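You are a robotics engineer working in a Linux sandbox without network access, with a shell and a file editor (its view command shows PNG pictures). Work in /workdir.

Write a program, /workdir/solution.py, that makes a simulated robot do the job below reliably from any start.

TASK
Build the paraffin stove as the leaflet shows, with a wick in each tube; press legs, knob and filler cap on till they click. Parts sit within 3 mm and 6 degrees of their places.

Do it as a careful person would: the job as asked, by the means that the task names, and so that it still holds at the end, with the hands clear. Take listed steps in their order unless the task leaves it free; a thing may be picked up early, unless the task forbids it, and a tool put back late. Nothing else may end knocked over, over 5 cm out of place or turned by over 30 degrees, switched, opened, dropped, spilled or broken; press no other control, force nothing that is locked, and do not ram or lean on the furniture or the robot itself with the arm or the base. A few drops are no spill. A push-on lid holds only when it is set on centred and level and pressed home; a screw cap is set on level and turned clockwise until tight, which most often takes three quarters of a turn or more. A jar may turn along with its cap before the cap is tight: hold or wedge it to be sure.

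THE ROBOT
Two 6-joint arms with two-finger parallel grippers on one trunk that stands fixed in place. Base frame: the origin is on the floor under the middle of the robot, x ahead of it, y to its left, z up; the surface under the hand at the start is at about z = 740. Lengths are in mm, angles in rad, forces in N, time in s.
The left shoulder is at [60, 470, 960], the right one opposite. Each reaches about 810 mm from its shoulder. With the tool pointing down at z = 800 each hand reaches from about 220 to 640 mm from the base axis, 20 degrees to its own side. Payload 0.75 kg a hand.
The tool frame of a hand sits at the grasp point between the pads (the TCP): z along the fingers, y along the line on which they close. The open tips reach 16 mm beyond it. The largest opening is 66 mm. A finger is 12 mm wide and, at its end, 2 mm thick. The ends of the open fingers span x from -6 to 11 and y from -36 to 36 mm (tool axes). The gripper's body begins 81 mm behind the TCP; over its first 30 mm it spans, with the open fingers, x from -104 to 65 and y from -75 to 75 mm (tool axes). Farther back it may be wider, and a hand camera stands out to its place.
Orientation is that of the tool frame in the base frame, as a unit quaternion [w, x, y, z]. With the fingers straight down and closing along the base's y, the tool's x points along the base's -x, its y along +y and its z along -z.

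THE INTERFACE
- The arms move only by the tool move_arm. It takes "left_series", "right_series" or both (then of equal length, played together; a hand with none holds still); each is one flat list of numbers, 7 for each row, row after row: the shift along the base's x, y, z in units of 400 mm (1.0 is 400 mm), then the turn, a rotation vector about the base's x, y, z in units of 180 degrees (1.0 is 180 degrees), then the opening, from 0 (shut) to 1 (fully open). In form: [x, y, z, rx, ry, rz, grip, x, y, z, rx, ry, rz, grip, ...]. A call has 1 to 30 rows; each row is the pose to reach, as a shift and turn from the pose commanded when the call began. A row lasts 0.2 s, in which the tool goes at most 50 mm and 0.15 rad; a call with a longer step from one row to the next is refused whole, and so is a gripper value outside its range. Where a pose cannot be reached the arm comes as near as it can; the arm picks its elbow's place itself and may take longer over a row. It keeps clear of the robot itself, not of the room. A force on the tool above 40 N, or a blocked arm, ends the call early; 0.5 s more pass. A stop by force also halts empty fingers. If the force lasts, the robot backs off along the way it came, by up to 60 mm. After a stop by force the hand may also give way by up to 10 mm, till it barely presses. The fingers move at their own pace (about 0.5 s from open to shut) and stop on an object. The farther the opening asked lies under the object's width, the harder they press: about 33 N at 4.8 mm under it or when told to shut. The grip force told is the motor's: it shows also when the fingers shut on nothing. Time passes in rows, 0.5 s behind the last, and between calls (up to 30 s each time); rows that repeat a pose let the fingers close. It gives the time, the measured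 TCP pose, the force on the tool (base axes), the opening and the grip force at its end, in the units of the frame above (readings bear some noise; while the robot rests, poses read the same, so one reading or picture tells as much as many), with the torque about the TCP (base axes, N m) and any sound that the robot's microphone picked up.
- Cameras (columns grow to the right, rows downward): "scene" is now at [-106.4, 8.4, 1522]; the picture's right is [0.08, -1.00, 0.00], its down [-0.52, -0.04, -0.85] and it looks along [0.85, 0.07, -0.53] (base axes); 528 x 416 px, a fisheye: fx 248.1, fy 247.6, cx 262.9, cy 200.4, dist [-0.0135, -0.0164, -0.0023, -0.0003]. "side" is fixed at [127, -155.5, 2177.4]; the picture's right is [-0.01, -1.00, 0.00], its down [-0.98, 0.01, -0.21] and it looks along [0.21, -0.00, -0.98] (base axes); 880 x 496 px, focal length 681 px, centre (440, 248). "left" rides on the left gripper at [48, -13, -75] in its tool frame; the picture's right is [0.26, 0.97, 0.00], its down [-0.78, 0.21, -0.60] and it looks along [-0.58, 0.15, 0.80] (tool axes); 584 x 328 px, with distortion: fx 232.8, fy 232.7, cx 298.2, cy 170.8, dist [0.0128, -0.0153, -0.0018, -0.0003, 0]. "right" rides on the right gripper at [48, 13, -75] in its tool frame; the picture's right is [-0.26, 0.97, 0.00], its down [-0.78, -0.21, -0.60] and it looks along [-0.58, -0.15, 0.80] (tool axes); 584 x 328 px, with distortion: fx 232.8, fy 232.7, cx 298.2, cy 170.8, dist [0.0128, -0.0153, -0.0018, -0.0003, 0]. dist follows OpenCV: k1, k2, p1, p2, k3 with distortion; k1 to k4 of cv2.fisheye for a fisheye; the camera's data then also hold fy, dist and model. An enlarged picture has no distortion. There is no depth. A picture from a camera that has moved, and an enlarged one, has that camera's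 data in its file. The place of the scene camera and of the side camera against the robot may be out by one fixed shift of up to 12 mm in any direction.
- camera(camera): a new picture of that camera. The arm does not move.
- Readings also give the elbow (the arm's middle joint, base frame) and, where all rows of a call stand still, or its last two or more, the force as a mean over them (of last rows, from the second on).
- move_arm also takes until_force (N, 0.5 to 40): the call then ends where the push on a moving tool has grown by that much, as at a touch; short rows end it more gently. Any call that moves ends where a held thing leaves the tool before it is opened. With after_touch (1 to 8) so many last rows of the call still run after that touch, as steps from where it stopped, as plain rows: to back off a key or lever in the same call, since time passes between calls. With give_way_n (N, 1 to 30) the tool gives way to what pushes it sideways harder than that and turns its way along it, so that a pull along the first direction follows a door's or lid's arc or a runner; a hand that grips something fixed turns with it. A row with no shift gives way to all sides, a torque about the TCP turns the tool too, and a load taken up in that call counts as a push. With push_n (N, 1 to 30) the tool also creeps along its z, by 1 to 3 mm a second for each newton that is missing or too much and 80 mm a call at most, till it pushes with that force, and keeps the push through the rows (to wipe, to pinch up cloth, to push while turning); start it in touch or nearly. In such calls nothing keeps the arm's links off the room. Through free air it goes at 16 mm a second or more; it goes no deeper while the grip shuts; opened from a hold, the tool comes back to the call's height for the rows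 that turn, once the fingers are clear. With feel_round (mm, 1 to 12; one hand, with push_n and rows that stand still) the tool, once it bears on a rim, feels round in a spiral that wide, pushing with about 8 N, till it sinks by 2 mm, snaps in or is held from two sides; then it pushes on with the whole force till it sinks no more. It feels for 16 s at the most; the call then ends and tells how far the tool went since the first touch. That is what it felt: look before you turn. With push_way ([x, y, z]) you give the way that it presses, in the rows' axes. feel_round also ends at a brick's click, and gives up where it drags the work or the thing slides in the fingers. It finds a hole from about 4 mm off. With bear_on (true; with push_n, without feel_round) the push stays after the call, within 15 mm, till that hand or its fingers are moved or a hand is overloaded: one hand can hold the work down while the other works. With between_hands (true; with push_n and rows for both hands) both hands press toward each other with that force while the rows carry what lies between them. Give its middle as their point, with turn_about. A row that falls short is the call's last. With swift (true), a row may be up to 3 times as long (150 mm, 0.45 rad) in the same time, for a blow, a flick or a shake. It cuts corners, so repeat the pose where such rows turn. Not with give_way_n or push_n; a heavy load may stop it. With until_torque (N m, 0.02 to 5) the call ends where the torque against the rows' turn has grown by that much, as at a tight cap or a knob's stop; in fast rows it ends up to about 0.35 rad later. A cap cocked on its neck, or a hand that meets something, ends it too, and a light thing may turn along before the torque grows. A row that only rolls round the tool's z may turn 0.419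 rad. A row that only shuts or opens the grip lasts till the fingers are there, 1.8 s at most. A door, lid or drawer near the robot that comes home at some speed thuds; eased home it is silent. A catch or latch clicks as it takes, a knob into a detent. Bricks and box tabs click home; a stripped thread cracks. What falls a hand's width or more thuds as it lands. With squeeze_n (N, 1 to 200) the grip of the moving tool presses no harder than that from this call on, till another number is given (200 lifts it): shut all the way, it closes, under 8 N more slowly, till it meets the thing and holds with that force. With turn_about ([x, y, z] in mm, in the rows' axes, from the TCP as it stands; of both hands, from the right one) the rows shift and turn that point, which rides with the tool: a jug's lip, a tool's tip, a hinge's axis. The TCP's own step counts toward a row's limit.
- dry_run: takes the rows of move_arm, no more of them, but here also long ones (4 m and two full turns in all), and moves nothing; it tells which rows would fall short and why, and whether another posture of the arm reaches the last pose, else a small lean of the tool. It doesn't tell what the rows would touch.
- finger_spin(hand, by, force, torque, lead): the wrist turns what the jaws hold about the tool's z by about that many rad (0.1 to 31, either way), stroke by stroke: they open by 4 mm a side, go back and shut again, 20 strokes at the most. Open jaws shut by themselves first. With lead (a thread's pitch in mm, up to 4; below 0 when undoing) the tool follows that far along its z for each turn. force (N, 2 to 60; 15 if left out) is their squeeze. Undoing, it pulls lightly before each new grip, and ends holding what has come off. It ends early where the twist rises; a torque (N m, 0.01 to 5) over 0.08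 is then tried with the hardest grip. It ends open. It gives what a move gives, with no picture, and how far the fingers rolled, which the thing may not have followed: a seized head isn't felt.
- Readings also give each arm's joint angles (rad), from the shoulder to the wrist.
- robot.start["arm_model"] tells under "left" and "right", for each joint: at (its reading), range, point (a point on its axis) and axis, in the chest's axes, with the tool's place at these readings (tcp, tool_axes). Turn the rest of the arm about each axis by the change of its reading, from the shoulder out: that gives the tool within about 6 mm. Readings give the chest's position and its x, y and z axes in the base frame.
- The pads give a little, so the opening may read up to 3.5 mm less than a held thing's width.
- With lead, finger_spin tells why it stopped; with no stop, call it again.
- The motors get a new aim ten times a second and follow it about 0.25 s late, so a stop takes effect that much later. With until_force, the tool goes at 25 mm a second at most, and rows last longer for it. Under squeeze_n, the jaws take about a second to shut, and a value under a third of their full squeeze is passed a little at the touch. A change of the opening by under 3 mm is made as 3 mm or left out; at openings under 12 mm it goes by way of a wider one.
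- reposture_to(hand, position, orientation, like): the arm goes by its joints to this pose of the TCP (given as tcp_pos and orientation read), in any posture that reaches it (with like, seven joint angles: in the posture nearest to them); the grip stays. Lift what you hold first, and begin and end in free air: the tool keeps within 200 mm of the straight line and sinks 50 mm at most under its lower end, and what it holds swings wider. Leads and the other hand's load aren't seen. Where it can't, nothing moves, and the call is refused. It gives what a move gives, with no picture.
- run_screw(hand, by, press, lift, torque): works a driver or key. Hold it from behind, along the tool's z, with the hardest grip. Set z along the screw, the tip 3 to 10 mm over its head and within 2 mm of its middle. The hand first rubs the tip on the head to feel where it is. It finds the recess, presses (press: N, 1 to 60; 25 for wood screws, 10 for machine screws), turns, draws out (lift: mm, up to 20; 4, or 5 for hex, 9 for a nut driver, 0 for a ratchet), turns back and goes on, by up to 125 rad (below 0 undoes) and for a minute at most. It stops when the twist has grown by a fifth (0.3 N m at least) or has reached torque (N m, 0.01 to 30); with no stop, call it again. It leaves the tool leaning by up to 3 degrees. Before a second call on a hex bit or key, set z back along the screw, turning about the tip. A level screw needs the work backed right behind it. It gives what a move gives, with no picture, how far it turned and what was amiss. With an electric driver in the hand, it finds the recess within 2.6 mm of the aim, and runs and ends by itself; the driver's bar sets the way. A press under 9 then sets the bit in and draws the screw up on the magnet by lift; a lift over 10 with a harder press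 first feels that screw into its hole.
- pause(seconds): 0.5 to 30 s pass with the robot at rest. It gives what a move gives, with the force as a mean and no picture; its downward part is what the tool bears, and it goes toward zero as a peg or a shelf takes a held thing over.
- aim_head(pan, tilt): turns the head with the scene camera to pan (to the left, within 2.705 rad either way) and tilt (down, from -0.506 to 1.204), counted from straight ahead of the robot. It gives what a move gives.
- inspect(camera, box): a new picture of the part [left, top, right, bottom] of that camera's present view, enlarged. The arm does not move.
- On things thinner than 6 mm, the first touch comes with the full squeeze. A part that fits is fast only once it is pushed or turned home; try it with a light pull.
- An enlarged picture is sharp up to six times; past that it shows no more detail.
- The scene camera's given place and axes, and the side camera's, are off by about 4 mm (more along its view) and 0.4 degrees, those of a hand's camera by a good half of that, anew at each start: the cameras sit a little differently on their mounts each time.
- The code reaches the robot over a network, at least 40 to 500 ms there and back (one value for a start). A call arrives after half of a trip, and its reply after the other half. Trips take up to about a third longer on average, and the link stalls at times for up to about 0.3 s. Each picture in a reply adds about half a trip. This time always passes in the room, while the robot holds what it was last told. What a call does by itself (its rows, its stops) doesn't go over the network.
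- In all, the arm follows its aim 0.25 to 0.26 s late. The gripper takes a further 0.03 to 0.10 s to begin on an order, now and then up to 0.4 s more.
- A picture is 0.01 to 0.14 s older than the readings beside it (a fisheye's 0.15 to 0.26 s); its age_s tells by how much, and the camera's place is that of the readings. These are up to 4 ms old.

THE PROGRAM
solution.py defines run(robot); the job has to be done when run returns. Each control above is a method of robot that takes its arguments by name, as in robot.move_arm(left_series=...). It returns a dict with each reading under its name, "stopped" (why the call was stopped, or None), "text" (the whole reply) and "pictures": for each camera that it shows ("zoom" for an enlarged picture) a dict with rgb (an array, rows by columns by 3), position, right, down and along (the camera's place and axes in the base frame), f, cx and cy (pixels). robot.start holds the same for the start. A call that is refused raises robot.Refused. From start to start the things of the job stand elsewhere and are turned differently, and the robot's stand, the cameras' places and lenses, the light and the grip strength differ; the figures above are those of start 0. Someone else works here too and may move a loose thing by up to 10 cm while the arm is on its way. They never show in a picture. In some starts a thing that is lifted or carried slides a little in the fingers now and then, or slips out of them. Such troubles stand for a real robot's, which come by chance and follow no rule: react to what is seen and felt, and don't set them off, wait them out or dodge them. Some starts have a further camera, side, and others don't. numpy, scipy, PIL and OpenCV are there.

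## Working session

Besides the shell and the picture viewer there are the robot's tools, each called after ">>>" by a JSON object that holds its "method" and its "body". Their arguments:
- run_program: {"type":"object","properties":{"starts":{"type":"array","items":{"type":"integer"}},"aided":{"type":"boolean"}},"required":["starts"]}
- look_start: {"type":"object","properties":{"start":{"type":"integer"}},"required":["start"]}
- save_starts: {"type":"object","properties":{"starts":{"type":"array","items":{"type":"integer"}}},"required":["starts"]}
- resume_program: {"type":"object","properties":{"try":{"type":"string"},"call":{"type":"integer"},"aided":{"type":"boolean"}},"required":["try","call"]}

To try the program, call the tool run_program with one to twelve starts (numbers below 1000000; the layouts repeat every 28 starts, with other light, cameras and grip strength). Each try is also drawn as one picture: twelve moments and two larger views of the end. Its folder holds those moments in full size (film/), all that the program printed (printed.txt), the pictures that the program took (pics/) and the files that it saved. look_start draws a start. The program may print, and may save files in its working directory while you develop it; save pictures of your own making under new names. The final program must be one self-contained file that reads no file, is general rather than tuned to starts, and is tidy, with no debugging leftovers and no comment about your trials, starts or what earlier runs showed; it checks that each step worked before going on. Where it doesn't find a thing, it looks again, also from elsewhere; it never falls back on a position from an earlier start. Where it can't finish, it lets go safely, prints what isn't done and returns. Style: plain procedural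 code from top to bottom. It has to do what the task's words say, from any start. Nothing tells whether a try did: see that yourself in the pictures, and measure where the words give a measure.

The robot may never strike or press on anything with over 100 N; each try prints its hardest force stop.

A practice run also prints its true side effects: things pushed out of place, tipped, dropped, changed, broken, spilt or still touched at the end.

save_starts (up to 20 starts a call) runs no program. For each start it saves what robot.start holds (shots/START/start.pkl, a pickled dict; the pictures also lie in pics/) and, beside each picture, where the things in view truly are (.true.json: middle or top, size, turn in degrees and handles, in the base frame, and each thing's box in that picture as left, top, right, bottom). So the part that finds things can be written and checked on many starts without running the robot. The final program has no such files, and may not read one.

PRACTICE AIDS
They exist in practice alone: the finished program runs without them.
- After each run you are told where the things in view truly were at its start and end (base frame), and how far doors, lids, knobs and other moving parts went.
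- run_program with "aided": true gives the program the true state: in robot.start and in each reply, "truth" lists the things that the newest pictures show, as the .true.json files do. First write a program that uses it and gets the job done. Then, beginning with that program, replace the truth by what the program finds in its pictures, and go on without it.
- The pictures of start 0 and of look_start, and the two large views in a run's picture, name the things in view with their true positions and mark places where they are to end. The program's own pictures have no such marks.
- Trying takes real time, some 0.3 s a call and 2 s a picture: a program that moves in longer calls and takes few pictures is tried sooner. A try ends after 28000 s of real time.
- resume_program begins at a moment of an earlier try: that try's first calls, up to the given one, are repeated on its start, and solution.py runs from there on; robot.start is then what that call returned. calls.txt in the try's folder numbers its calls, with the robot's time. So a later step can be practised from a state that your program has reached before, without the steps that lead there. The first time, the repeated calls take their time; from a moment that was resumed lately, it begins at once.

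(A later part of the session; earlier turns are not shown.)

```bash
cd /workdir && cat src/d_motion.py src/dbg.py
```

```text
# ---------------------------------------------------------------- moving

def settle_reading(arm, q, T, turn_noise, joint_noise=20.):
    """Joint angles that agree best with the angles q and the tool pose T (noise in mrad)."""
    weight = np.array([10.] * 3 + [1000 / turn_noise] * 3)
    A = np.vstack([jacobian(arm, q) * weight[:, None], np.eye(6) * 1000 / joint_noise])
    best = q
    for _ in range(2):
        miss = np.r_[gap(T, links(arm, best)[2]) * weight, (q - best) * 1000 / joint_noise]
        best = best + np.linalg.lstsq(A, miss, rcond=None)[0]
    return best


def read_pose(reply, side):
    T = shift(reply[side + '_tcp_pos'])
    T[:3, :3] = Rotation.from_quat(np.roll(reply[side + '_orientation'], -1)).as_matrix()
    return T


def take(reply):
    """Notes what a reply tells about the arms."""
    for arm in WORLD.arms:
        q = np.array(reply[arm.side + '_joint angles'])[JOINTS] * arm.signs
        arm.q = settle_reading(arm, q, read_pose(reply, arm.side), 1.1, 0.6)
        arm.width = float(reply[arm.side + '_grip_width'])
    return listen(reply)


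def listen(reply):
    """A click tells that the press-on part in work is fast; from then on it must not be pulled."""
    heard = ' '.join(line for line in reply.get('text', '').splitlines() if line.startswith('heard'))
    if WORLD.current and WORLD.current.shape.craft.press and ('snap' in heard or 'click' in heard):
        WORLD.current.fast = True
    return reply


def make_arm(side, start):
    hand = 1 if side == 'left' else -1
    told = start['arm_model'][side]
    tool = shift(start[side + '_tcp_pos'])
    tool[:3, :3] = Rotation.from_matrix(np.transpose(told['tool_axes'])).as_matrix()
    mount = inv(tool) @ picture_pose(start['pictures'][side])
    arm = Record(side=side, signs=np.array([-hand, 1, 1, -hand, 1, -hand]), base=np.eye(4), offset=np.zeros(6),
                 shoulder=np.array(told['point'][1]) + np.round(start['chest position']), given_mount=mount,
                 mount=mount, width=66., grip=1., load=None, bearing=False, calibrated=False, retreat=None,
                 rest=np.array([-0.1 * hand, -0.5, 1.9, 0, 1.2, 0]))
    arm.q = np.array(told['at'])[JOINTS] * arm.signs
    arm.aim = arm.q
    arm.drag = np.array([[0, 0, 3.5, 0], [-2, -21, 4, 16], [-2, -5, 5, 5], [0, 0, 5, 1], [0, -2, 5, 0], [0, 0, 6, 0]], float)
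    arm.drag_cover = np.array([np.diag(np.square(s)) for s in
                               ([2, 0, 2, 0], [3, 9, 3, 5], [3, 4, 3, 3], [2, 3, 4, 2], [2, 3, 2, 2], [2, 0, 4, 0])], float)
    return arm


def other(arm):
    return WORLD.arms[arm is WORLD.arms[0]]


def drag_terms(arm, q, way):
    """A joint rests off its aim by a sag and, along the way it came, by friction; both grow with its load."""
    _, fore, tool = links(arm, q + 1e-4 * np.eye(7, 6, -1))
    height = 0.8 * fore[:, 2, 3] + 0.9 * carry(tool, -HAND * UP)[:, 2] + 0.6 * carry(tool, -120 * UP)[:, 2]
    load = (height[0] - height[1:]) * 1e4 / [1, 900, 450, 48, 48, 1]
    return np.stack([np.ones(6), load, way, way * np.abs(load)], 1)


def strain_for(arm, q, point, force):
    """How far the aims must lead for the point (tool frame) to push with this force."""
    return jacobian(arm, q, point)[:3].T @ force / 1000 / STIFFNESS


def aim_for(arm, q, way=np.zeros(6)):
    aim = q + (drag_terms(arm, q, way) * arm.drag).sum(1) / 1000
    if arm.load and arm.bearing:
        aim += strain_for(arm, q, carry(arm.load.hold, arm.load.shape.middle), arm.load.shape.craft.weight * UP)
    return aim


def learn_drag(arm, before, goal, way):
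    """Corrects sag and friction by where the joints came to rest."""
    terms, miss = drag_terms(arm, goal, way), (goal - arm.q) * 1000
    wander = 0.05 + min(3, 6 * np.abs(goal - before).max())
    for j in np.nonzero(np.abs(way) > 0.99)[0]:
        cover = arm.drag_cover[j] + np.diag([wander, 0, wander, 0])
        gain = cover @ terms[j] / (terms[j] @ cover @ terms[j] + (1, 2, 2, 40, 12, 40)[j])
        arm.drag[j] += gain * np.clip(miss[j], -12, 12)
        arm.drag[j, 2:] = np.maximum(arm.drag[j, 2:], 0)
        arm.drag_cover[j] = cover - np.outer(gain, terms[j] @ cover)


def reposture(arm, aim):
    T = links(arm, aim)[2]
    like = np.insert(aim * arm.signs, 2, 0.)
    reply = take(WORLD.robot.reposture_to(hand=arm.side, position=T[:3, 3].tolist(), like=like.tolist(),
                                          orientation=np.roll(Rotation.from_matrix(T[:3, :3]).as_quat(), 1).tolist()))
    arm.aim = None if reply['stopped'] else aim
    return reply


def play(arm, aims, **options):
    """Sends joint aims as rows. After a stop the last commanded pose is unknown and is first set anew."""
    if arm.aim is None:
        reposture(arm, aim_for(arm, arm.q))
    if arm.aim is None:
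        raise Trouble(f'the {arm.side} arm is held fast')
    start = links(arm, arm.aim)[2]
    way = gap(links(arm, aims[0])[2], start)
    aims = list(np.linspace(arm.aim, aims[0], int(max(norm(way[:3]) / 35, norm(way[3:]) / 0.11)) + 2)[1:-1]) + list(aims)
    rows = [np.r_[gap(T, start) / ([400] * 3 + [np.pi] * 3), arm.grip] for T in links(arm, np.array(aims))[2]]
    reply = take(WORLD.robot.move_arm(**{arm.side + '_series': np.ravel(rows).tolist()}, **options))
    arm.aim = None if reply['stopped'] or 'out of reach' in reply['text'] else aims[-1]
    check_load(arm)
    return reply


def check_load(arm):
    if arm.load and arm.width < 0.6:
        lose(arm.load, 'has slipped out of the fingers')


def lose(thing, how):
    """Forgets where a thing is; one that slips out right over the place it came from is first looked for there."""
    pose, home, thing.home = pose_of(thing), thing.home if thing.arm else None, None
    thing.last = carry(pose, thing.shape.middle)
    if thing.arm:
        thing.arm.load, thing.tumbled = None, True
    else:
        thing.not_at.append(thing.last)
    thing.pose = home if home is not None and norm((pose - home)[:2, 3]) < 25 else None
    thing.arm, thing.examined = None, False
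    raise Trouble(f'the {thing.name} {how}')


def straight(A, B, steps):
    way = gap(B, A)
    return np.array([twist(way * (i + 1) / steps, A[:3, 3]) @ A for i in range(steps)])


def glide(arm, goal, pace=18., free=True):
    """Moves the tool straight to the goal, so many mm a row, and makes up for the joints' friction."""
    before, here = arm.q, tool_pose(arm)
    way = gap(goal, here)
    steps = int(np.clip(max(norm(way[:3]) / pace, norm(way[3:]) / 0.07) + 1, 1, 25))
    path = solve(arm, straight(here, goal, steps))
    moves = np.diff(np.vstack([before, path]), axis=0)
    if np.abs(moves).max() > 0.3 or not reachable(path, -0.08).all():
        raise Trouble(f'the {arm.side} arm cannot follow the way')
    ways = np.clip(moves * steps / 0.0007, -1, 1)
    aims = [aim_for(arm, q, w) for q, w in zip(path, ways)]
    reply = play(arm, aims + [aims[-1], aim_for(arm, path[-1])])
    if free and not reply['stopped']:
        learn_drag(arm, before, path[-1], ways[-1])
    return reply


def go(arm, goal, within, point=PAD, free=True):
    """Moves straight till the point, given in the tool frame, is where it should be; its height matters less."""
    stops = 0
    for _ in range(5 if free else 3):
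        miss = gap(goal, tool_pose(arm), point)
        if norm(miss[:3] * [1, 1, 0.5]) < within and norm(miss[3:]) < 0.015 * within or stops > 1:
            break
        stops += bool(glide(arm, goal, 18 if free else 7, free)['stopped'])
    return norm(gap(goal, tool_pose(arm), point)[:3])


def set_grip(arm, width):
    """Opens the fingers to so many mm; 0 shuts them hard."""
    arm.grip = float(np.clip(width / 66, 0, 1))
    play(arm, [aim_for(arm, arm.q)] * 5)
    return arm.width


def open_wide(arm):
    if arm.grip < 1 and clearance(arm, arm.q, room(), width=66) > 5:
        set_grip(arm, 66)


def withdraw(arm):
    """Takes the hand straight back out of a tight spot."""
    goal, arm.retreat = arm.retreat, None
    if goal is not None:
        glide(arm, goal, 10, free=False)


def clearance(arm, q, solids, load=None, width=None, alone=False):
    """The least distance of the arm and its load from the room, its own base and the other arm."""
    centres, radii = arm_balls(arm, q, width, load)
    keep = np.arange(len(radii)) != len(FINGERS) + len(GRIPPER) + 17
    centres, radii = centres[..., keep, :], radii[keep]
    least = (distance(centres, solids) - radii).min(-1)
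    hand = slice(len(FINGERS) + len(GRIPPER) + 2)
    least = np.minimum(least, (norm(centres[..., hand, :2] - arm.shoulder[:2]) - radii[hand]).min(-1) - 70)
    least = np.minimum(least, np.minimum(720 - np.abs(centres[..., 1]).max(-1), centres[..., hand, 0].min(-1) - 60))
    return least if alone else np.minimum(least, apart(arm, centres, radii) - 20)


def apart(arm, centres, radii, their_q=None):
    theirs, their_radii = arm_balls(other(arm), other(arm).q if their_q is None else their_q)
    squares = (centres ** 2).sum(-1)[..., None] + (theirs ** 2).sum(-1) - 2 * centres @ theirs.T
    return (np.sqrt(np.maximum(squares, 0)) - their_radii - radii[:, None]).min((-1, -2))


def load_of(arm):
    return carry(arm.load.hold, arm.load.shape.beads) if arm.load else None


def detours(arm, ends, count):
    """Random postures above the two ends of a way, and above its middle."""
    moves = shift(RNG.uniform([-90, -60, 20], [30, 60, 240], (count, 3)))
    raised = [solve(arm, moves @ tool_pose(arm, q), np.sign(q[4] + arm.offset[4])) for q in ends]
    between = ends[0] + RNG.uniform(-0.2, 1.2, (2 * count, 1)).clip(0, 1) * (ends[1] - ends[0])
    between += RNG.normal(size=(2 * count, 6)) * RNG.uniform(0, 0.5, (2 * count, 1))
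    between[:, 1] -= RNG.uniform(0.05, 0.9, 2 * count)
    postures = np.vstack(raised + [between])
    return postures[reachable(postures)]


def route(arm, goal):
    """Postures that lead to the goal well clear of everything: straight there, or by one or two detours."""
    solids, load = room(arm.load), load_of(arm)
    ends = np.array([arm.q, goal])
    spare = clearance(arm, ends, solids, load) - 3
    lever = np.array([600, 650, 450, 150, 250, 100])

    def lowest(path):
        centres, radii = arm_balls(arm, path, load=load)
        return (centres[..., 2] - radii)[:, radii < 40].min(-1)

    def roomy(path):
        growth = 0.15 * norm((path[:, None] - ends) * lever)
        return ((lowest(path) > np.minimum(WORLD.board.pose[2, 3] + 115, (lowest(ends) - 3 + growth).min(1)))
                & (clearance(arm, path, solids, load) > np.minimum(wanted, (spare + growth).min(1))))

    def clear(a, b):
        path = np.linspace(a, b, int(norm((b - a) * lever) / 25) + 3)
        return roomy(path[1::4]).all() and roomy(path).all()

    for wanted in (35, 35, 22) if arm.calibrated else (70, 70, 55):
        if clear(*ends):
            return [goal]
        vias = detours(arm, ends, 40)
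        outs, ins = [], []
        for via in sorted(vias[roomy(vias)], key=lambda q: norm((q - ends) * lever).sum()):
            out, back = clear(ends[0], via), clear(via, goal)
            if out and back:
                return [via, goal]
            outs, ins = outs + [via] * bool(out), ins + [via] * bool(back)
        pairs = [(a, b) for a in outs for b in ins]
        for i in RNG.permutation(len(pairs))[:80]:
            if clear(*pairs[i]):
                return [*pairs[i], goal]
    return None


def travel(arm, goal):
    """Takes the arm to a posture by its joints; the other arm makes way if need be."""
    corners = route(arm, goal)
    if corners is None and not other(arm).load and norm(other(arm).q - other(arm).rest) > 0.3:
        park(other(arm), insist=False)
        corners = route(arm, goal)
    if corners is None:
        raise Trouble(f'the {arm.side} arm finds no clear way')
    for corner in corners:
        hops = int(np.abs((corner - arm.q) * [1, 1, 1, .6, .8, .4]).max() / 0.9) + 1
        for q in np.linspace(arm.q, corner, hops + 1)[1:]:
            hop(arm, q)


def hop(arm, q, splits=2):
    """One move by the joints. In a stretched arm friction alone can pass for a force, so there it is tried again."""
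    for _ in range(3):
        try:
            reposture(arm, aim_for(arm, q, 0.8 * np.clip((q - arm.q) / 0.02, -1, 1)))
        except WORLD.robot.Refused:
            if not splits:
                raise Trouble(f'the {arm.side} arm refuses its way')
            hop(arm, (arm.q + q) / 2, splits - 1)
            return hop(arm, q, splits - 1)
        check_load(arm)
        if np.abs(arm.q - q).max() < 0.12:
            return
        if stretch(arm.q) < 550:
            break
    raise Trouble(f'the {arm.side} arm was held up')


def steady(arm):
    """Takes the strain off the joints, so that they stop creeping."""
    play(arm, [aim_for(arm, arm.q)] * 2)


def park(arm, insist=True):
    if norm(arm.q - arm.rest) > 0.15 and (insist or route(arm, arm.rest)):
        travel(arm, arm.rest)


def heading(azimuth, tilt, roll=0.):
    """Axes whose z leans from straight down towards the azimuth."""
    return spin(2, azimuth) @ spin(1, np.pi - np.asarray(tilt)) @ spin(2, roll)


def lookouts(arm, target, reach, tilts, azimuths=(-np.pi, np.pi), count=1500, spare=35):
    """Free postures in which the hand's camera looks at the target from the given distances and directions."""
    turn = heading(RNG.uniform(*azimuths, count), RNG.uniform(*tilts, count), RNG.uniform(-np.pi, np.pi, count))
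    cameras = shift(target) @ turn @ shift(0, 0, -RNG.uniform(*reach, count)) @ spin(0, -0.25)
    q = np.vstack([solve(arm, cameras @ inv(arm.mount), bend) for bend in (1, -1)])
    q = q[reachable(q, 0.05) & (np.abs(q[:, 3]) < 2.0)][:400]
    return q[clearance(arm, q, room(arm.load), load_of(arm)) > spare] if len(q) else q


import pickle as _pickle, types as _types, time as _time, sys as _sys, traceback as _tb, os as _os
np.set_printoptions(precision=2, suppress=True, linewidth=200)
class _P(_pickle.Pickler):
    def reducer_override(self, o):
        return (_types.SimpleNamespace, (), dict(vars(o))) if type(o) is Record else NotImplemented
class _U(_pickle.Unpickler):
    def find_class(self, m, n): return Record if n == 'SimpleNamespace' else super().find_class(m, n)
class _pk:
    dump = staticmethod(lambda o, f: (_P(f).dump(o), f.close()))
    load = staticmethod(lambda f: _U(f).load())
DBG = Record(n=0, log=[], calls=0, t0=_time.time(), fits=[], truth={}, spent={}, now=0, glides=[], fit_time=0)
def say(*a):
    print(f'[{DBG.calls}]', *[round(float(v), 2) if isinstance(v, (float, np.floating)) else v for v in a])
def overlay(pic, items, s=1):
    im = (255 * (pic.rgb[:, :, ::-1] / 255.) ** 0.7).astype(np.uint8)
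    im = cv2.resize(im, None, fx=s, fy=s, interpolation=cv2.INTER_CUBIC)
    for uv, col in items:
        for u in uv:
            if np.abs(u).max() < 5000: cv2.circle(im, tuple(np.round(((u + .5) * s - .5) * 16).astype(int)), 9, col, -1, cv2.LINE_AA, 4)
    return im[::-1, ::-1].copy() if pic.arm else im
def shape_name(shape): return ([k for k, v in globals().items() if v is shape] + ['STOVE'])[0]
class Spy:
    def __init__(self, robot): self.r = robot; self.start = robot.start; self.Refused = robot.Refused
    def __getattr__(self, name):
        def f(**kw):
            t0 = _time.time(); r = getattr(self.r, name)(**kw); DBG.calls += 1; DBG.spent[name] = DBG.spent.get(name, 0) + _time.time() - t0; DBG.now = r.get('time_s', DBG.now)
            for t in r.get('truth') or []: DBG.truth[(t['name'], round(t['centre'][0] / 20), round(t['centre'][1] / 20))] = t
            DBG.log.append((name, kw, {k: v for k, v in r.items() if k not in ('pictures', 'truth')})); DBG.last = r
            if r.get('stopped'): say('STOPPED', name, r['stopped'].replace('the force on the tool passed its limit at', 'F').replace('(the readings are from after the stop)', '')[:110])
            for l in r.get('text', '').split('\n'):
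                if any(w in l for w in ('sound', 'click', 'thud', 'heard')): say('SOUND', l[:150])
            return r
        return f
def slim(o):
    d = {k: v for k, v in vars(o).items() if k not in ('fields', 'arm', 'stance', 'rgb')}
    d['arm'] = o.arm.side if o.arm else None; d['stance'] = [(q, w) for _, q, w in o.stance]; d['camera'] = camera_pose(o)
    return d
_develop = develop
def develop(p, arm):
    pic = _develop(p, arm); pic.id = DBG.calls
    return pic
def keep(pic, name):
    _pk.dump(dict(slim(pic), rgb=pic.rgb), open(name + '.pic', 'wb'))
def save_state(name):
    robot = WORLD.robot; WORLD.robot = None
    for p in [WORLD.scene] + [a.whole for a in WORLD.arms]: p.fields = {}
    shapes = [t.shape for t in WORLD.things]
    for t in WORLD.things: t.shape = shape_name(t.shape) if any(v is t.shape for v in globals().values()) else t.shape
    _pk.dump(WORLD, open(f'{name}.state', 'wb')); WORLD.robot = robot
    for t, s in zip(WORLD.things, shapes): t.shape = s
    say('state', name)
def load_state(path, robot=None):
    vars(WORLD).update(vars(_pk.load(open(path, 'rb')))); WORLD.robot = robot
    for t in WORLD.things:
        if isinstance(t.shape, str): t.shape = globals()[t.shape]
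def load_pic(path):
    d = _pk.load(open(path, 'rb')); d['arm'] = {a.side: a for a in WORLD.arms}.get(d['arm']); d['fields'] = {}
    d['stance'] = [(a, q, w) for a, (q, w) in zip(WORLD.arms, d['stance'])]
    return Record(**d)
_fit = fit
def fit(shape, guess, slacks, pics, others):
    t0 = _time.time(); r = _fit(shape, guess, slacks, pics, others); DBG.fit_time += _time.time() - t0
    if DBG.__dict__.get('quiet'): return r
    nm = shape_name(shape); DBG.n += 1
    d = gap(r.pose, guess, shape.middle)
    say(f'  fit{DBG.n}', nm, [p.id for p in pics], f'sc {r.score:.2f} n {r.count}', d[:3], d[3:] / DEG)
    if WORLD.robot:
        for p in pics:
            if not _os.path.exists(f'p{p.id}.pic'): keep(p, f'p{p.id}')
        DBG.fits.append(dict(n=DBG.n, shape=nm, guess=guess, slacks=slacks, pics=[p.id for p in pics], others=others, pose=r.pose, score=r.score,
                             uv=[s.uv + s.A @ r.x if r.count else s.uv for s in r.seen]))
    return r
def guarded(job, robot):
    try: job(Spy(robot))
    except Exception: print(_tb.format_exc()[-600:])
    _pk.dump((DBG.log, DBG.fits, DBG.truth), open('log.pkl', 'wb'))
    _pk.dump(DBG.glides, open('glides.pkl', 'wb'))
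    say('real time', _time.time() - DBG.t0, {k: round(v) for k, v in DBG.spent.items()}, 'fits', DBG.fit_time)
def named(n): return [t for t in WORLD.things if t.name == n]
```

```bash
cd /workdir && cat src/f_find.py src/i_main.py
```

```text
# ---------------------------------------------------------------- finding things

BOARD_TOP = 752.
UPRIGHT = [np.eye(4)]
PARTS = (('wick rack', WICK_RACK), ('leg rack', LEG_RACK), ('pot stand', STAND), ('wind shield', SHIELD),
         ('outer sleeve', OUTER), ('inner sleeve', INNER), ('flame spreader', SPREADER), ('filler cap', CAP), ('knob', KNOB))


def add_thing(name, shape, pose=None):
    WORLD.things.append(Record(name=name, shape=shape, pose=pose, last=None, not_at=[], arm=None, hold=None, failures=0,
                               detours=0, home=None, examined=False, fast=False, tumbled=shape is KNOB))
    return WORLD.things[-1]


def flip(shape):
    return shift(0, 0, shape.height) @ spin(0, np.pi)


def stances(shape):
    """The ways in which a part can rest on a level surface: upright, on its head and on its side."""
    side = shift(-shape.height / 2, 0, shape.radius) @ spin(1, np.pi / 2)
    lying = [spin(2, a) @ side for a in np.arange(0, np.pi, np.clip(4 / shape.height, 0.1, 0.4))]
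    return UPRIGHT + [flip(shape)] + (lying if shape.height > 0.8 * shape.radius else [])


def sweep(shape, stance, pic, area, others, most):
    """Likely places of the model in the area (x0, x1, y0, y1), standing as in the given pose."""
    cell = max(0.1 * (camera_pose(pic)[2, 3] - stance[2, 3]), 35)
    found = []
    for x in np.arange(area[0] + cell / 2, area[1] + cell / 2, cell):
        for y in np.arange(area[2] + cell / 2, area[3] + cell / 2, cell):
            T = shift(x, y, 0) @ stance
            if not in_frame(pic, pixels(pic, carry(T, shape.middle)), -20):
                continue
            s = sightings(shape, T, pic, others)
            if len(s.uv) < 10:
                continue
            blur, stride = (3 if shape.radius * s.scale > 20 else 1.5), len(s.uv) // 90 + 1
            steps = np.arange(-cell / 2, cell / 2, blur / s.scale)
            moves = np.dstack(np.meshgrid(steps, steps)).reshape(-1, 2)
            uv = s.uv[::stride] + np.tensordot(moves, s.J[::stride, :, :2], (-1, -1))
            merit = edge_score(pic, uv, s.normals[::stride], blur).mean(-1) * len(s.uv) / (len(s.uv) + 15)
            if shape.colour:
                inside = pixels(pic, carry(T, core(shape))) + (moves @ s.J[:, :, :2].mean(0).T)[:, None]
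                merit += 2 * tint(shape, pic, inside).mean(-1)
            found += [(merit[i], shift(*moves[i], 0) @ T, pic) for i in np.argsort(-merit)[:20]]
    return distinct(found, shape, most)


def distinct(found, shape, most):
    best, spacing = [], max(10, 0.3 * shape.radius)
    for entry in sorted(found, key=lambda f: -f[0]):
        if len(best) < most and all(norm(carry(entry[1] - b[1], shape.middle)) > spacing for b in best):
            best.append(entry)
    return best


def judge(shape, seen):
    """A fit's worth by its edges and its colour."""
    inside = carry(seen.pose, core(shape))
    colour = np.mean([np.sort(tint(shape, s.pic, pixels(s.pic, inside)))[3:].mean() for s in seen.seen])
    return seen.score * seen.count / (seen.count + 8) + min(3 * colour, colour)


def vacant(points, thing):
    """Which points lie outside all other things, where a part could be."""
    free = distance(points, room(thing, WORLD.board)) > -1
    for t in WORLD.things:
        if t.pose is not None and not t.arm and t.shape in (TANK, INNER, OUTER, SHIELD) and t is not thing:
            p = carry(inv(t.pose), points)
            free &= (norm(p[..., :2]) > min(t.shape.radius, 105)) | (p[..., 2] > t.shape.height)
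    return free


def grounded(shape, seen):
    """A fit's pose, slid along the line of sight till the part just rests on the board or the table."""
    ray = unit(camera_pose(seen.seen[0].pic)[:3, 3] - carry(seen.pose, shape.middle))
    moves = np.outer(np.arange(-8, 12, 0.5), ray)
    floor = pack([(BOARD, WORLD.board.pose), (TABLE, WORLD.table.pose)])
    first = np.argmax(distance(carry(seen.pose, shape.beads) + moves[:, None], floor).min(1) > -0.2)
    return shift(moves[first]) @ seen.pose if first else seen.pose


def resting_ways(thing):
    """How the thing may stand or lie on the board, and how far it may be off from that."""
    if thing.shape in (WICK_RACK, LEG_RACK):
        return UPRIGHT, slack([5, 5, 0.3], [0.1, 0.1, 2])
    if thing.shape is STAND:
        ways = [shift(0, 0, 12) @ spin(2, a * DEG) for a in range(-60, 60, 15)]
        return ways, slack([5, 5, 1], [0.5, 0.5, 5]) if thing.last is None else slack(5, 5)
    tumbled = thing.tumbled or thing.shape in SLENDER or len(thing.not_at) > 1
    return [shift(0, 0, -3) @ way for way in (stances(thing.shape) if tumbled else UPRIGHT)], slack([5, 5, 4], 12)


def search(thing, tiles, least, shunned=()):
    """Looks for the thing within the tiles (picture, area), and notes its place if a fit is worth that much."""
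    shape, others, best = thing.shape, screens(thing), None
    ways, doubt = resting_ways(thing)
    floor = WORLD.board.pose.copy()
    floor[:2, 3] = 0

    def possible(T):
        middle = carry(T, shape.middle)
        return vacant(middle, thing) and all(norm(middle - p) > 12 for p in shunned)

    found = [entry for pic, area in tiles for way in ways for entry in sweep(shape, floor @ way, pic, area, others, 4)]
    for _, T, pic in distinct([f for f in found if possible(f[1])], shape, 5):
        seen = fit(shape, T, doubt, [pic], others)
        if seen.count and judge(shape, seen) > least and possible(seen.pose):
            least, best = judge(shape, seen), seen
    if best:
        thing.pose = best.pose if shape in (WICK_RACK, LEG_RACK, STAND) else grounded(shape, best)
        stock(thing)
    return best is not None


def stock(thing):
    """Adds what comes with a thing: the wicks or legs in a rack, the battens under the pot stand."""
    for rack, name, shape, holes in (WICK_RACK, 'wick', WICK, WICK_HOLES), (LEG_RACK, 'leg', LEG, LEG_HOLES):
        for x, y in holes if thing.shape is rack else ():
            add_thing(name, shape, thing.pose @ shift(x, y, 0))
    if thing.shape is STAND and thing.last is None:
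        add_thing('battens', BATTENS, thing.pose)


def work_area(x0=-270, x1=240, y0=-510, y1=420):
    x, y = WORLD.board.pose[:2, 3]
    return x + x0, x + x1, y + y0, y + y1


def overview():
    """Enlarged pictures from the scene camera that together cover the work area."""
    tiles = []
    for x0, x1 in (-270, -50), (-50, 240):
        for y0, y1 in (-510, -200), (-200, 110), (110, 420):
            area = work_area(x0, x1, y0, y1)
            corners = [[x, y, WORLD.board.pose[2, 3] + z] for x in area[:2] for y in area[2:] for z in (0, 60)]
            tiles.append((zoom(None, corners, 30), area))
    return tiles


def stove():
    """The tank with all that sits on it, as one model in the tank's frame."""
    solids, rings, sides, wires = [], [], [], []
    for part in WORLD.built:
        shape, T = part.shape, inv(WORLD.tank.pose) @ part.pose

        def at(z):
            return carry(T, z * UP)

        solids += [(T @ S, half, inner) for S, half, inner in shape.solids]
        rings += [(r, at(z)[2], *carry(T, [x, y, z])[:2]) for r, z, x, y in shape.rings]
        sides += [(r, at(low)[2], at(high)[2], *carry(T, [x, y, high])[:2]) for r, low, high, x, y in shape.sides]
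        wires += [(r, at(z)[2], *at(z)[:2]) for r, z, _, _ in shape.wires]
    return model(solids, rings, sides, TANK.lines, wires)


def move_stove(pose):
    change = pose @ inv(WORLD.tank.pose)
    for part in WORLD.built:
        part.pose = change @ part.pose


def find_stove():
    """Finds the tank and what sits on it by the scene camera, anywhere on the board."""
    shape, level, others = stove(), WORLD.tank.pose[2, 3], pack([(CART, np.eye(4))])
    pic = zoom(None, [[x, y, level] for x in (330, 680) for y in (-330, 330)], 10)
    fits = []
    for _, T, _ in sweep(shape, shift(0, 0, level), pic, (345, 680, -320, 320), others, 3):
        close = zoom(None, carry(T, shape.middle), 140)
        close.doubt = 0.1 if WORLD.doubtful else close.doubt
        doubt = slack([6, 6, 0.1 if WORLD.doubtful else 3], [0.3, 0.3, 5])
        fits += [fit(shape, T @ spin(2, turn * DEG), doubt, [close], others) for turn in range(-45, 46, 15)]
        seen = max(fits, key=lambda s: s.score)
        if seen.score > 0.45:
            WORLD.doubtful = False
            return move_stove(swing(seen.pose[:3, 2], UP, carry(seen.pose, shape.middle)) @ seen.pose)
    raise Trouble('the tank was not found')


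def survey():
    """Notes where the board, the racks and the parts are, as far as the scene camera can see them."""
    tiles = overview()
    WORLD.board.pose = fit(BOARD, WORLD.board.pose, slack([8, 8, 0.1], [0.01, 0.01, 1]), [pic for pic, _ in tiles],
                           screens()).pose
    for thing in [t for t in WORLD.things if t.pose is None]:
        search(thing, tiles, 0.35, thing.not_at)


def visible(points, pic, camera, others):
    ahead = carry(inv(camera), points)[:, 2] > 40
    return ahead & in_frame(pic, pixels(pic, points, camera), 15) & ~blocked(points, camera[:3, 3], others)


def scout(thing):
    """Searches with the hands' cameras: first where the scene camera cannot see, and where the thing last was."""
    x0, x1, y0, y1 = work_area(x1=200)
    spots = np.array([(x, y, WORLD.board.pose[2, 3] + 8) for x in np.arange(x0 + 30, x1, 18) for y in np.arange(y0, y1, 18)])
    others = screens(thing)
    spots = spots[vacant(spots, thing) & (distance(spots, others) > 6)]
    weights = np.where(blocked(spots, camera_pose(WORLD.scene)[:3, 3], others), 1, 0.03)
    weights *= np.where(spots[:, 0] < WORLD.tank.pose[0, 3] + 70, 1, 0.1)
    if thing.last is not None:
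        weights += np.exp(-norm(spots[:, :2] - thing.last[:2]) / 60)
    for _ in range(12):
        options = []
        for target in RNG.choice(spots, 10, p=weights / weights.sum()):
            for arm in [a for a in WORLD.arms if not a.load]:
                for q in lookouts(arm, target, (230, 340), (0, 40 * DEG), count=150, spare=60)[:3]:
                    camera = tool_pose(arm, q) @ arm.mount
                    shown = visible(spots, arm.whole, camera, others) & (norm(spots - target) < 170)
                    options.append((weights[shown].sum(), arm, q, shown))
        if not options:
            continue
        _, arm, q, shown = max(options, key=lambda o: o[0])
        travel(arm, q)
        open_wide(arm)
        low, high = spots[shown].min(0) - 9, spots[shown].max(0) + 9
        pic = zoom(arm, spots[shown], 20 + thing.shape.radius / 2)
        if search(thing, [(pic, (low[0], high[0], low[1], high[1]))], 0.42):
            return
        weights[shown] *= 0.02
    raise Trouble(f'the {thing.name} was not found')


def find_missing():
    """Looks for whatever is missing: by the scene camera with the arms out of its view, then by the hands'."""
    if WORLD.doubtful or any(t.pose is None for t in WORLD.things):
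        for arm in WORLD.arms:
            park(arm, insist=False)
        if WORLD.doubtful:
            find_stove()
        survey()
    for thing in [t for t in WORLD.things if t.pose is None]:
        scout(thing)


def begin(robot):
    """Raises both arms out of the view and takes stock of the table."""
    WORLD.robot = robot
    WORLD.arms = [make_arm(side, robot.start) for side in ('left', 'right')]
    for arm in WORLD.arms:
        arm.whole = develop(robot.start['pictures'][arm.side], arm)
        find_mount(arm, arm.whole)
    for arm in WORLD.arms:
        hop(arm, np.r_[arm.q[0], arm.rest[1:3], arm.q[3:]])
        hop(arm, arm.rest)
    take(robot.aim_head(pan=0., tilt=0.9))
    WORLD.scene = photograph(None)
    WORLD.tank = add_thing('tank', TANK, shift(0, 0, BOARD_TOP))
    WORLD.built = [WORLD.tank]
    find_stove()
    WORLD.board, WORLD.table = add_thing('board', BOARD, WORLD.tank.pose), add_thing('table', TABLE, WORLD.tank.pose)
    for name, shape in PARTS:
        add_thing(name, shape)
    survey()


# ---------------------------------------------------------------- the job

STEPS = ([('filler cap', shift(*NECK, 62.5)), ('knob', shift(*PIN, 88))]
         + [('wick', shift(*TUBES[i], 62)) for i in (7, 0, 6, 1, 5, 2, 4, 3)]
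         + [(name, shift(0, 0, 126)) for name in ('inner sleeve', 'outer sleeve', 'wind shield')]
         + [('flame spreader', shift(0, 0, 203))] + [('leg', shift(*p, 62)) for p in SOCKETS]
         + [('pot stand', shift(0, 0, 228))])


ATTEMPTS = 10


def prepare():
    """Calibrates both arms and the scene camera on the tank; starts over if the tank is moved meanwhile."""
    for _ in range(3):
        WORLD.tank_guess, WORLD.errors, WORLD.views = WORLD.tank.pose, np.zeros(40), []
        try:
            for arm in WORLD.arms:
                calibrate(arm)
                park(arm)
            return align_scene()
        except Trouble as trouble:
            print('trying again:', trouble)
            for arm in WORLD.arms:
                park(arm)
            find_stove()
    raise Trouble('the arms could not be calibrated')


def loose(name):
    return [t for t in WORLD.things if t.name == name and t not in WORLD.built]


def seat_for(name, nominal):
    """The seat in the base frame; the flame spreader's follows the inner sleeve half way."""
    seat = WORLD.tank.pose @ nominal
    for part in WORLD.built:
        if name == 'flame spreader' and part.shape is INNER:
            seat[:2, 3] = (seat[:2, 3] + carry(part.pose, INNER.height * UP)[:2]) / 2
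    return seat


def fetch(choices, seat):
    """Takes the handiest of these parts into a hand; tells whether that grip is meant for the seat. Of like parts
    a hand prefers those on its own side, which leaves the others to the other hand."""
    plans = []
    for thing in sorted(choices, key=lambda t: t.tumbled):
        if thing.tumbled and any(plan.merit > -8 for plan in plans):
            break
        WORLD.current = thing
        if not thing.examined and (thing.tumbled or thing.shape is CAP):
            examine(thing)
        plans += filter(None, [plan_transfer(thing, seat)])
    middle = np.mean([t.pose[1, 3] for t in choices])
    best = direct = max(plans, default=None, key=lambda p: p.merit - 2 * p.thing.failures
                        + (p.thing.pose[1, 3] - middle) * p.arm.shoulder[1] / 12000)
    if direct is None or direct.merit < -12:
        thing = direct.thing if direct else thing
        detour = plan_offer(thing) if thing.shape is STAND else plan_stopover(thing, seat)
        if detour and (direct is None or detour.merit > direct.merit + 5 + 4 * thing.detours):
            best = detour
    if best is None:
        thing.examined = False
        examine(thing)
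        raise Trouble(f'the {thing.name} cannot be gripped where it is')
    WORLD.current = best.thing
    pick_up(best)
    return best is direct


def back_off():
    """Takes the hands out of tight spots; a part that has clicked stays where it is."""
    for arm in WORLD.arms:
        try:
            if arm.load and arm.load.fast:
                release(arm)
            withdraw(arm)
        except Trouble as trouble:
            print('while backing off:', trouble)


def attempt(name, nominal):
    """One go at a part, from wherever it is; tells whether the part then sits in its place."""
    find_missing()
    thing, direct = WORLD.current, True
    if thing and not thing.arm and not thing.shape.craft.press and in_place(thing, seat_for(name, nominal)):
        return seated(thing, seat_for(name, nominal))
    if thing is None or thing.arm is None:
        in_the_way = [t for t in loose(name) if norm((t.pose - WORLD.tank.pose)[:2, 3]) < TANK.radius]
        direct = fetch(in_the_way or loose(name), seat_for(name, nominal))
    follow_stove()
    seat, thing = seat_for(name, nominal), WORLD.current
    plan = plan_place(thing, seat) if direct and thing.failures % 4 < 3 else None
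    if plan:
        put_in(thing, seat, plan.postures)
        return thing.fast or seated(thing, seat)
    thing.detours += 1
    if thing.shape is STAND:
        hand_over(thing, seat)
    else:
        set_down(thing, seat)
    return False


def install(name, nominal):
    """Fits one part, and starts over if a step fails."""
    WORLD.current = None
    for _ in range(ATTEMPTS):
        try:
            done = attempt(name, nominal)
        except Trouble as trouble:
            print('trying again:', trouble)
            back_off()
            done = WORLD.current is not None and WORLD.current.fast
        thing = WORLD.current
        if done:
            if thing.fast or thing.shape is WICK:
                thing.pose = seat_for(name, nominal)
            return WORLD.built.append(thing)
        if thing:
            thing.failures += 1
    raise Trouble(f'the {name} could not be fitted')


def clear_away():
    """Sets down what a hand still holds and takes both hands away."""
    back_off()
    for arm in WORLD.arms:
        try:
            if arm.load:
                set_down(arm.load, None)
            park(arm)
        except (Trouble, WORLD.robot.Refused) as trouble:
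            print('while clearing away:', trouble)


def run(robot):
    steps = list(STEPS)
    try:
        begin(robot)
        prepare()
        while steps:
            install(*steps[0])
            steps.pop(0)
        print('the stove is built')
    except (Trouble, robot.Refused) as trouble:
        print(f'stopped: {trouble}; not fitted:', ', '.join(name for name, _ in steps))
    clear_away()
```

```bash
cd /workdir && cat src/g_plan.py
```

```text
# ---------------------------------------------------------------- planning grips

def craft(shape, spots, tilts, lift, start, hovers, entry, weight, short=0., aside=0., press=False, symmetry=24):
    """How a part is handled. Spots (azimuth, radius, height, thickness, demerit) are where the pads may hold it, and
    tilts how far the tool may lean there, the best first. It is lifted by lift and brought to start mm over its
    seat, from aside where the burner is in the way. It is watched at the hovers, engages at entry and is let go at
    short. What may lie flat has further grips with the very fingertips, the knob also by its ends; the small parts
    can be gripped with the fingers barely open."""
    options = [(spot, tilt, roll, 0) for spot in spots for tilt in tilts for roll in (0, 180)]
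    if shape in SLENDER + (KNOB,):
        depth = min(shape.radius - 1.2, 4)
        options += [(spots[0], tilt, roll, 6 - (depth - 5.5 * abs(np.cos(tilt * DEG))) / np.sin(tilt * DEG))
                    for tilt in (45, 55, 65, 77, 90, 105, 120) for roll in (0, 180)]
    if shape is KNOB:
        options += [((0, 0, 12, 24, 1), tilt, roll, 0) for tilt in (80, 90, 100) for roll in (90, 270)]
    grips = np.array([spin(2, a * DEG) @ shift(0, r, h) @ heading(0, tilt * DEG, roll * DEG) @ shift(-PAD - back * UP)
                      for (a, r, h, _, _), tilt, roll, back in options])
    widths = np.array([spot[3] for spot, _, _, _ in options])
    merit = np.array([-abs(abs(tilt) - tilts[0]) / 20 - spot[4] - min(3 * back, 4) for spot, tilt, _, back in options])
    opening = min(widths[0] + 13, 66)
    balls = np.vstack([FINGERS + np.outer(np.sign(FINGERS[:, 1]), [0, max(opening / 2, widths.max() / 2 + 5), 0, 0]), GRIPPER])
    free = (distance(carry(grips, balls[:, :3]), pack([(shape, np.eye(4))])) - balls[:, 3]).min(-1) > 2
    plays = (13, 6) if shape in SMALL else (13,)
    shape.craft = Record(grips=np.vstack([grips[free]] * len(plays)), widths=np.tile(widths[free], len(plays)),
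                         merit=np.concatenate([merit[free] - (13 - play) / 3 for play in plays]),
                         openings=np.concatenate([np.minimum(widths[free] + play, 66) for play in plays]),
                         opening=opening, lift=lift, start=start, hovers=hovers, entry=entry, weight=weight, short=short,
                         aside=aside, press=press, turns=spin(2, np.arange(symmetry) * 2 * np.pi / symmetry))


LEANS = (0, 15, -15, 28, -28, 40, -40, 50, -50, 60, -60)
craft(KNOB, [(0, 0, 14, 19, 0)], (45, 0, 15, 30, 55, 65, 75, 85, 95, 110, 135), 50, 45, [24], 14, 0.1, press=True)
craft(CAP, [(0, 0, 11, 29, 0), (0, 0, 14, 29, 3)], (20, 0, 10, 30, 40, 50, 60, 70, 135), 50, 23, [21], 11.5, 0.3,
      aside=35, press=True)
craft(WICK, [(0, 0, 73, 8, 0)], (60, 20, 30, 40, 50, 70, 80), 60, 101, [76], 66, 0.05, short=10, symmetry=60)
craft(INNER, [(0, 0, 66, 56, 0)], (50, 20, 30, 40, 60, 70, 80), 50, 53, [28], 9, 0.6)
craft(OUTER, [(0, 48.6, 79, 2, 0), (0, 48.6, 83, 2, 2)], LEANS, 50, 102, [100, 20], 6, 1.1)
craft(SHIELD, [(0, 69.2, 81, 2, 0), (0, 69.2, 85, 2, 2)], LEANS, 50, 107, [105, 20], 6, 1.6)
craft(SPREADER, [(0, 0, 21, 14, 0)], (30, 0, 15, 40, 50, 60, 70), 50, 43, [18], 8, 0.8)
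craft(LEG, [(0, 0, 161, 10, 0), (0, 0, 167, 10, 4), (0, 0, 175, 7.5, 9)], (60, 30, 40, 50, 70, 80, 90), 70, 54, [32], 22, 1.,
      press=True, symmetry=48)
craft(STAND, [(a, 78, h, 44, h + 1) for a in range(0, 120, 8) for h in (-1, 3)], LEANS, 50, 42, [20], 11, 4., symmetry=3)


def ways_round(thing):
    """The turns of a part about itself for which its grips serve as well, and the skew of each in degrees: a small
    part that lies flat may be met askew, since the jaws turn it."""
    shape, pose, turns = thing.shape, pose_of(thing), thing.shape.craft.turns
    if thing.arm or abs(pose[2, 2]) > 0.7 or shape is STAND:
        return turns, np.zeros(len(turns))
    turns = spin(2, np.arctan2(-pose[2, 1], -pose[2, 0])) @ turns
    if shape is WICK:
        turns = np.vstack([turns, turns @ flip(shape)])
    if shape not in SMALL:
        return turns, np.zeros(len(turns))
    turns = np.vstack([turns[:1] @ spin(2, np.radians([-8, 8])), turns[:5], turns[-4:]])
    skews = np.array([0, -14, 14, -28, 28])
    yaws = np.array([inv(pose) @ twist(np.r_[0, 0, 0, UP * skew * DEG], carry(pose, shape.middle)) @ pose for skew in skews])
    return (yaws[:, None] @ turns).reshape(-1, 4, 4), np.repeat(np.abs(skews), len(turns))


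def pick_stroke(grasp, shape):
    """Tool poses from the first look to the lifted part; a small part is lifted partly back the way the hand came."""
    way = unit(UP - 2 * (shape in SMALL) * grasp[..., :3, 2] * [1, 1, 0] / 3)
    return np.stack([grasp @ shift(0, 0, -70), grasp @ shift(0, 0, -25), grasp, shift(20 * way) @ grasp,
                     shift(shape.craft.lift * way) @ grasp], -3)


def place_stroke(seat, grips, craft):
    """Tool poses from above the seat to where the empty hand is clear again."""
    seated = seat @ craft.turns @ grips[:, None]
    start = craft.start * UP + craft.aside * unit((seat - WORLD.tank.pose)[:3, 3] * [1, 1, 0])
    low = shift(craft.short * UP) @ seated
    return np.stack([shift(start) @ seated, shift(min(craft.hovers[0], craft.short + 50) * UP) @ seated,
                     low, low @ shift(0, 0, -20), low @ shift(0, 0, -55)], -3)


def rate(arm, strokes, solids, openings, needs, ease=0.04, alone=True):
    """Joint angles for the strokes (by grip and turn), with either bend of the wrist, and how roomy and easy each
    is. Needs is the room wanted at each pose of a stroke; 0 lets the fingertips come close to the board."""
    q = np.stack([solve(arm, strokes, bend) for bend in (1, -1)], -3)
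    merit = np.full(q.shape[:-2], -np.inf)
    able = reachable(q, ease).all(-1) & (np.abs(np.diff(q, axis=-2)).max((-1, -2)) < 0.9)
    good, openings = q[able], np.broadcast_to(np.expand_dims(openings, -1), able.shape)[able]
    if len(good):
        spare = np.full(len(good), 8.)
        for i in 2, 0, 4, 1, 3:
            left = spare > -1.5
            if left.any():
                least = clearance(arm, good[left, i], solids, width=openings[left], alone=alone)
                spare[left] = np.minimum(spare[left], least - needs[i] if needs[i] else 2.5 * least)
        strain = (np.maximum(stretch(good) - 555, 0) / 8 + 10 * np.maximum(0.55 - np.abs(good[..., 4]), 0)
                  + 2 * np.maximum(np.abs(good[..., 3]) - 1.3, 0)).max(-1)
        roominess = np.interp(spare, [-1.5, 0, 1, 3, 8], [-12, -7, -4.5, -2.2, 0.3])
        merit[able] = np.where(spare > -1.5, roominess - strain, -np.inf)
    return q.reshape(len(strokes), -1, 5, 6), merit.reshape(len(strokes), -1)


def rate_places(arm, thing, seat, grips):
    craft, held = thing.shape.craft, thing.arm is arm
    needs = np.array([12, 4, 3, 3, 12]) - 1.5 * held
    needs[2] *= seat[2, 3] > WORLD.board.pose[2, 3] + 35
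    return rate(arm, place_stroke(seat, grips, craft), room(thing), craft.opening - 3, needs, -0.02 if held else 0.04)


def plan_place(thing, seat):
    """The best postures for bringing a held part to the seat, or None."""
    places, merit = rate_places(thing.arm, thing, seat, inv(thing.hold)[None])
    merit = merit[0] - 0.8 * norm(places[0, :, 0, 3:] - thing.arm.q[3:])
    return Record(merit=merit.max(), postures=places[0, merit.argmax()]) if merit.max() > -np.inf else None


def rate_picks(thing):
    """For each free hand, the grips in which it can pick the part up, with the best few postures for each."""
    craft, (turns, skews), options = thing.shape.craft, ways_round(thing), []
    strokes = pick_stroke(pose_of(thing) @ turns @ craft.grips[:, None], thing.shape)
    openings = craft.openings[:, None] + 0.28 * skews
    for arm in [a for a in WORLD.arms if a is not thing.arm]:
        picks, merit = rate(arm, strokes, room(thing, margin=2), openings, (10, 3, 0, 2, 8), alone=not thing.arm)
        merit = merit + craft.merit[:, None] - np.repeat(skews, 2) / 7
        usable = np.nonzero(merit.max(1) > -np.inf)[0]
        if len(usable):
            best = usable[:, None], np.argsort(-merit[usable], 1)[:, :16]
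            pads, lenses = (carry(strokes[best[0], best[1] // 2, i], p) for i, p in ((2, PAD), (1, arm.mount[:3, 3])))
            view = distance(np.linspace(0.88 * pads + 0.12 * lenses, lenses, 14), screens(thing)).min(0)
            options.append(Record(arm=arm, usable=usable, picks=picks[best], skews=skews[best[1] // 2],
                                  merit=merit[best] - np.interp(view, [3, 12], [7, 0])))
    return options


def plan_transfer(thing, seat, options=None):
    """The best hand, grip and postures for picking the part up on its way to the seat, or None."""
    craft, best = thing.shape.craft, None
    for option in rate_picks(thing) if options is None else options:
        places, place_merit = rate_places(option.arm, thing, seat, craft.grips[option.usable])
        swirl = norm(option.picks[:, :, None, 4, 3:] - places[:, None, :, 0, 3:])
        merit = option.merit[:, :, None] + place_merit[:, None] - 0.8 * swirl + (option.arm is WORLD.worker)
        merit += RNG.normal(0, min(0.7 * thing.failures, 2), option.merit.shape)[..., None]
        g, i, _ = np.unravel_index(merit.argmax(), merit.shape)
        if merit.max() > (best.merit if best else -np.inf):
            k = option.usable[g]
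            best = Record(merit=merit.max(), thing=thing, arm=option.arm, grip=craft.grips[k], width=craft.widths[k],
                          pick=option.picks[g, i], skew=option.skews[g, i],
                          opening=craft.openings[k] + 0.28 * option.skews[g, i])
    return best


def free_places(thing):
    """Poses in which the part could rest on the board, clear of everything else."""
    shape, others = thing.shape, room(thing, WORLD.board, WORLD.table)
    ways = stances(shape)
    ways = ways[2:] if shape in SLENDER else [ways[0]] * len(ways) + ways[2:] * (shape in SMALL)
    for _ in range(600):
        place = shift(RNG.uniform(-190, 120), RNG.uniform(-360, 360), 0) @ ways[RNG.integers(len(ways))]
        beads = carry(place, shape.beads)
        on_board = (beads[:, :2] > [-200, -370]).all() and (beads[:, :2] < [130, 370]).all()
        if on_board and distance(carry(WORLD.board.pose, beads), others).min() > 18:
            yield WORLD.board.pose @ place


def onward_merit(thing, place, seat):
    """How well the part could be taken from that place to its seat."""
    pose, arm = thing.pose, thing.arm
    thing.pose, thing.arm = place, None
    plan = plan_transfer(thing, seat)
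    thing.pose, thing.arm = pose, arm
    return plan.merit if plan else -45 + 5 * place[2, 2]


def plan_stopover(thing, seat):
    """The best of some places on the board where the part can be set down for a better grip, or None."""
    plans, best, options = [], None, None if thing.arm else rate_picks(thing)
    for place in free_places(thing):
        plan = plan_place(thing, place) if thing.arm else plan_transfer(thing, place, options)
        if plan:
            plan.place = place
            plans.append(plan)
        if len(plans) == 24:
            break
    for plan in sorted(plans, key=lambda p: -p.merit)[:12]:
        if best is None or plan.merit - 5 > best.total:
            plan.total = plan.merit + (0 if seat is None else onward_merit(thing, plan.place, seat))
            best = plan if best is None or plan.total > best.total else best
    return best


def place_in_air():
    return shift(RNG.uniform([280, -120, 1020], [420, 120, 1090])) @ spin(2, RNG.uniform(0, 2 * np.pi))


def plan_offer(thing):
    """The best way to pick the part up for handing it over, or None."""
    options = rate_picks(thing)
    plans = [plan_transfer(thing, place_in_air(), options) for _ in range(4)]
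    return max(filter(None, plans), key=lambda p: p.merit, default=None)


def plan_meeting(thing, seat):
    """The posture in which the held part is best offered to the other hand."""
    giver, now, options = thing.arm, thing.arm.q, []
    for _ in range(12):
        there = plan_place(thing, place_in_air())
        if there:
            giver.q = there.postures[2]
            onward = plan_transfer(thing, seat)
            giver.q = now
            options += [(there.merit + onward.merit, there.postures[2])] if onward else []
    if not options:
        raise Trouble(f'the {thing.name} cannot be handed over')
    return max(options, key=lambda option: option[0])[1]
```

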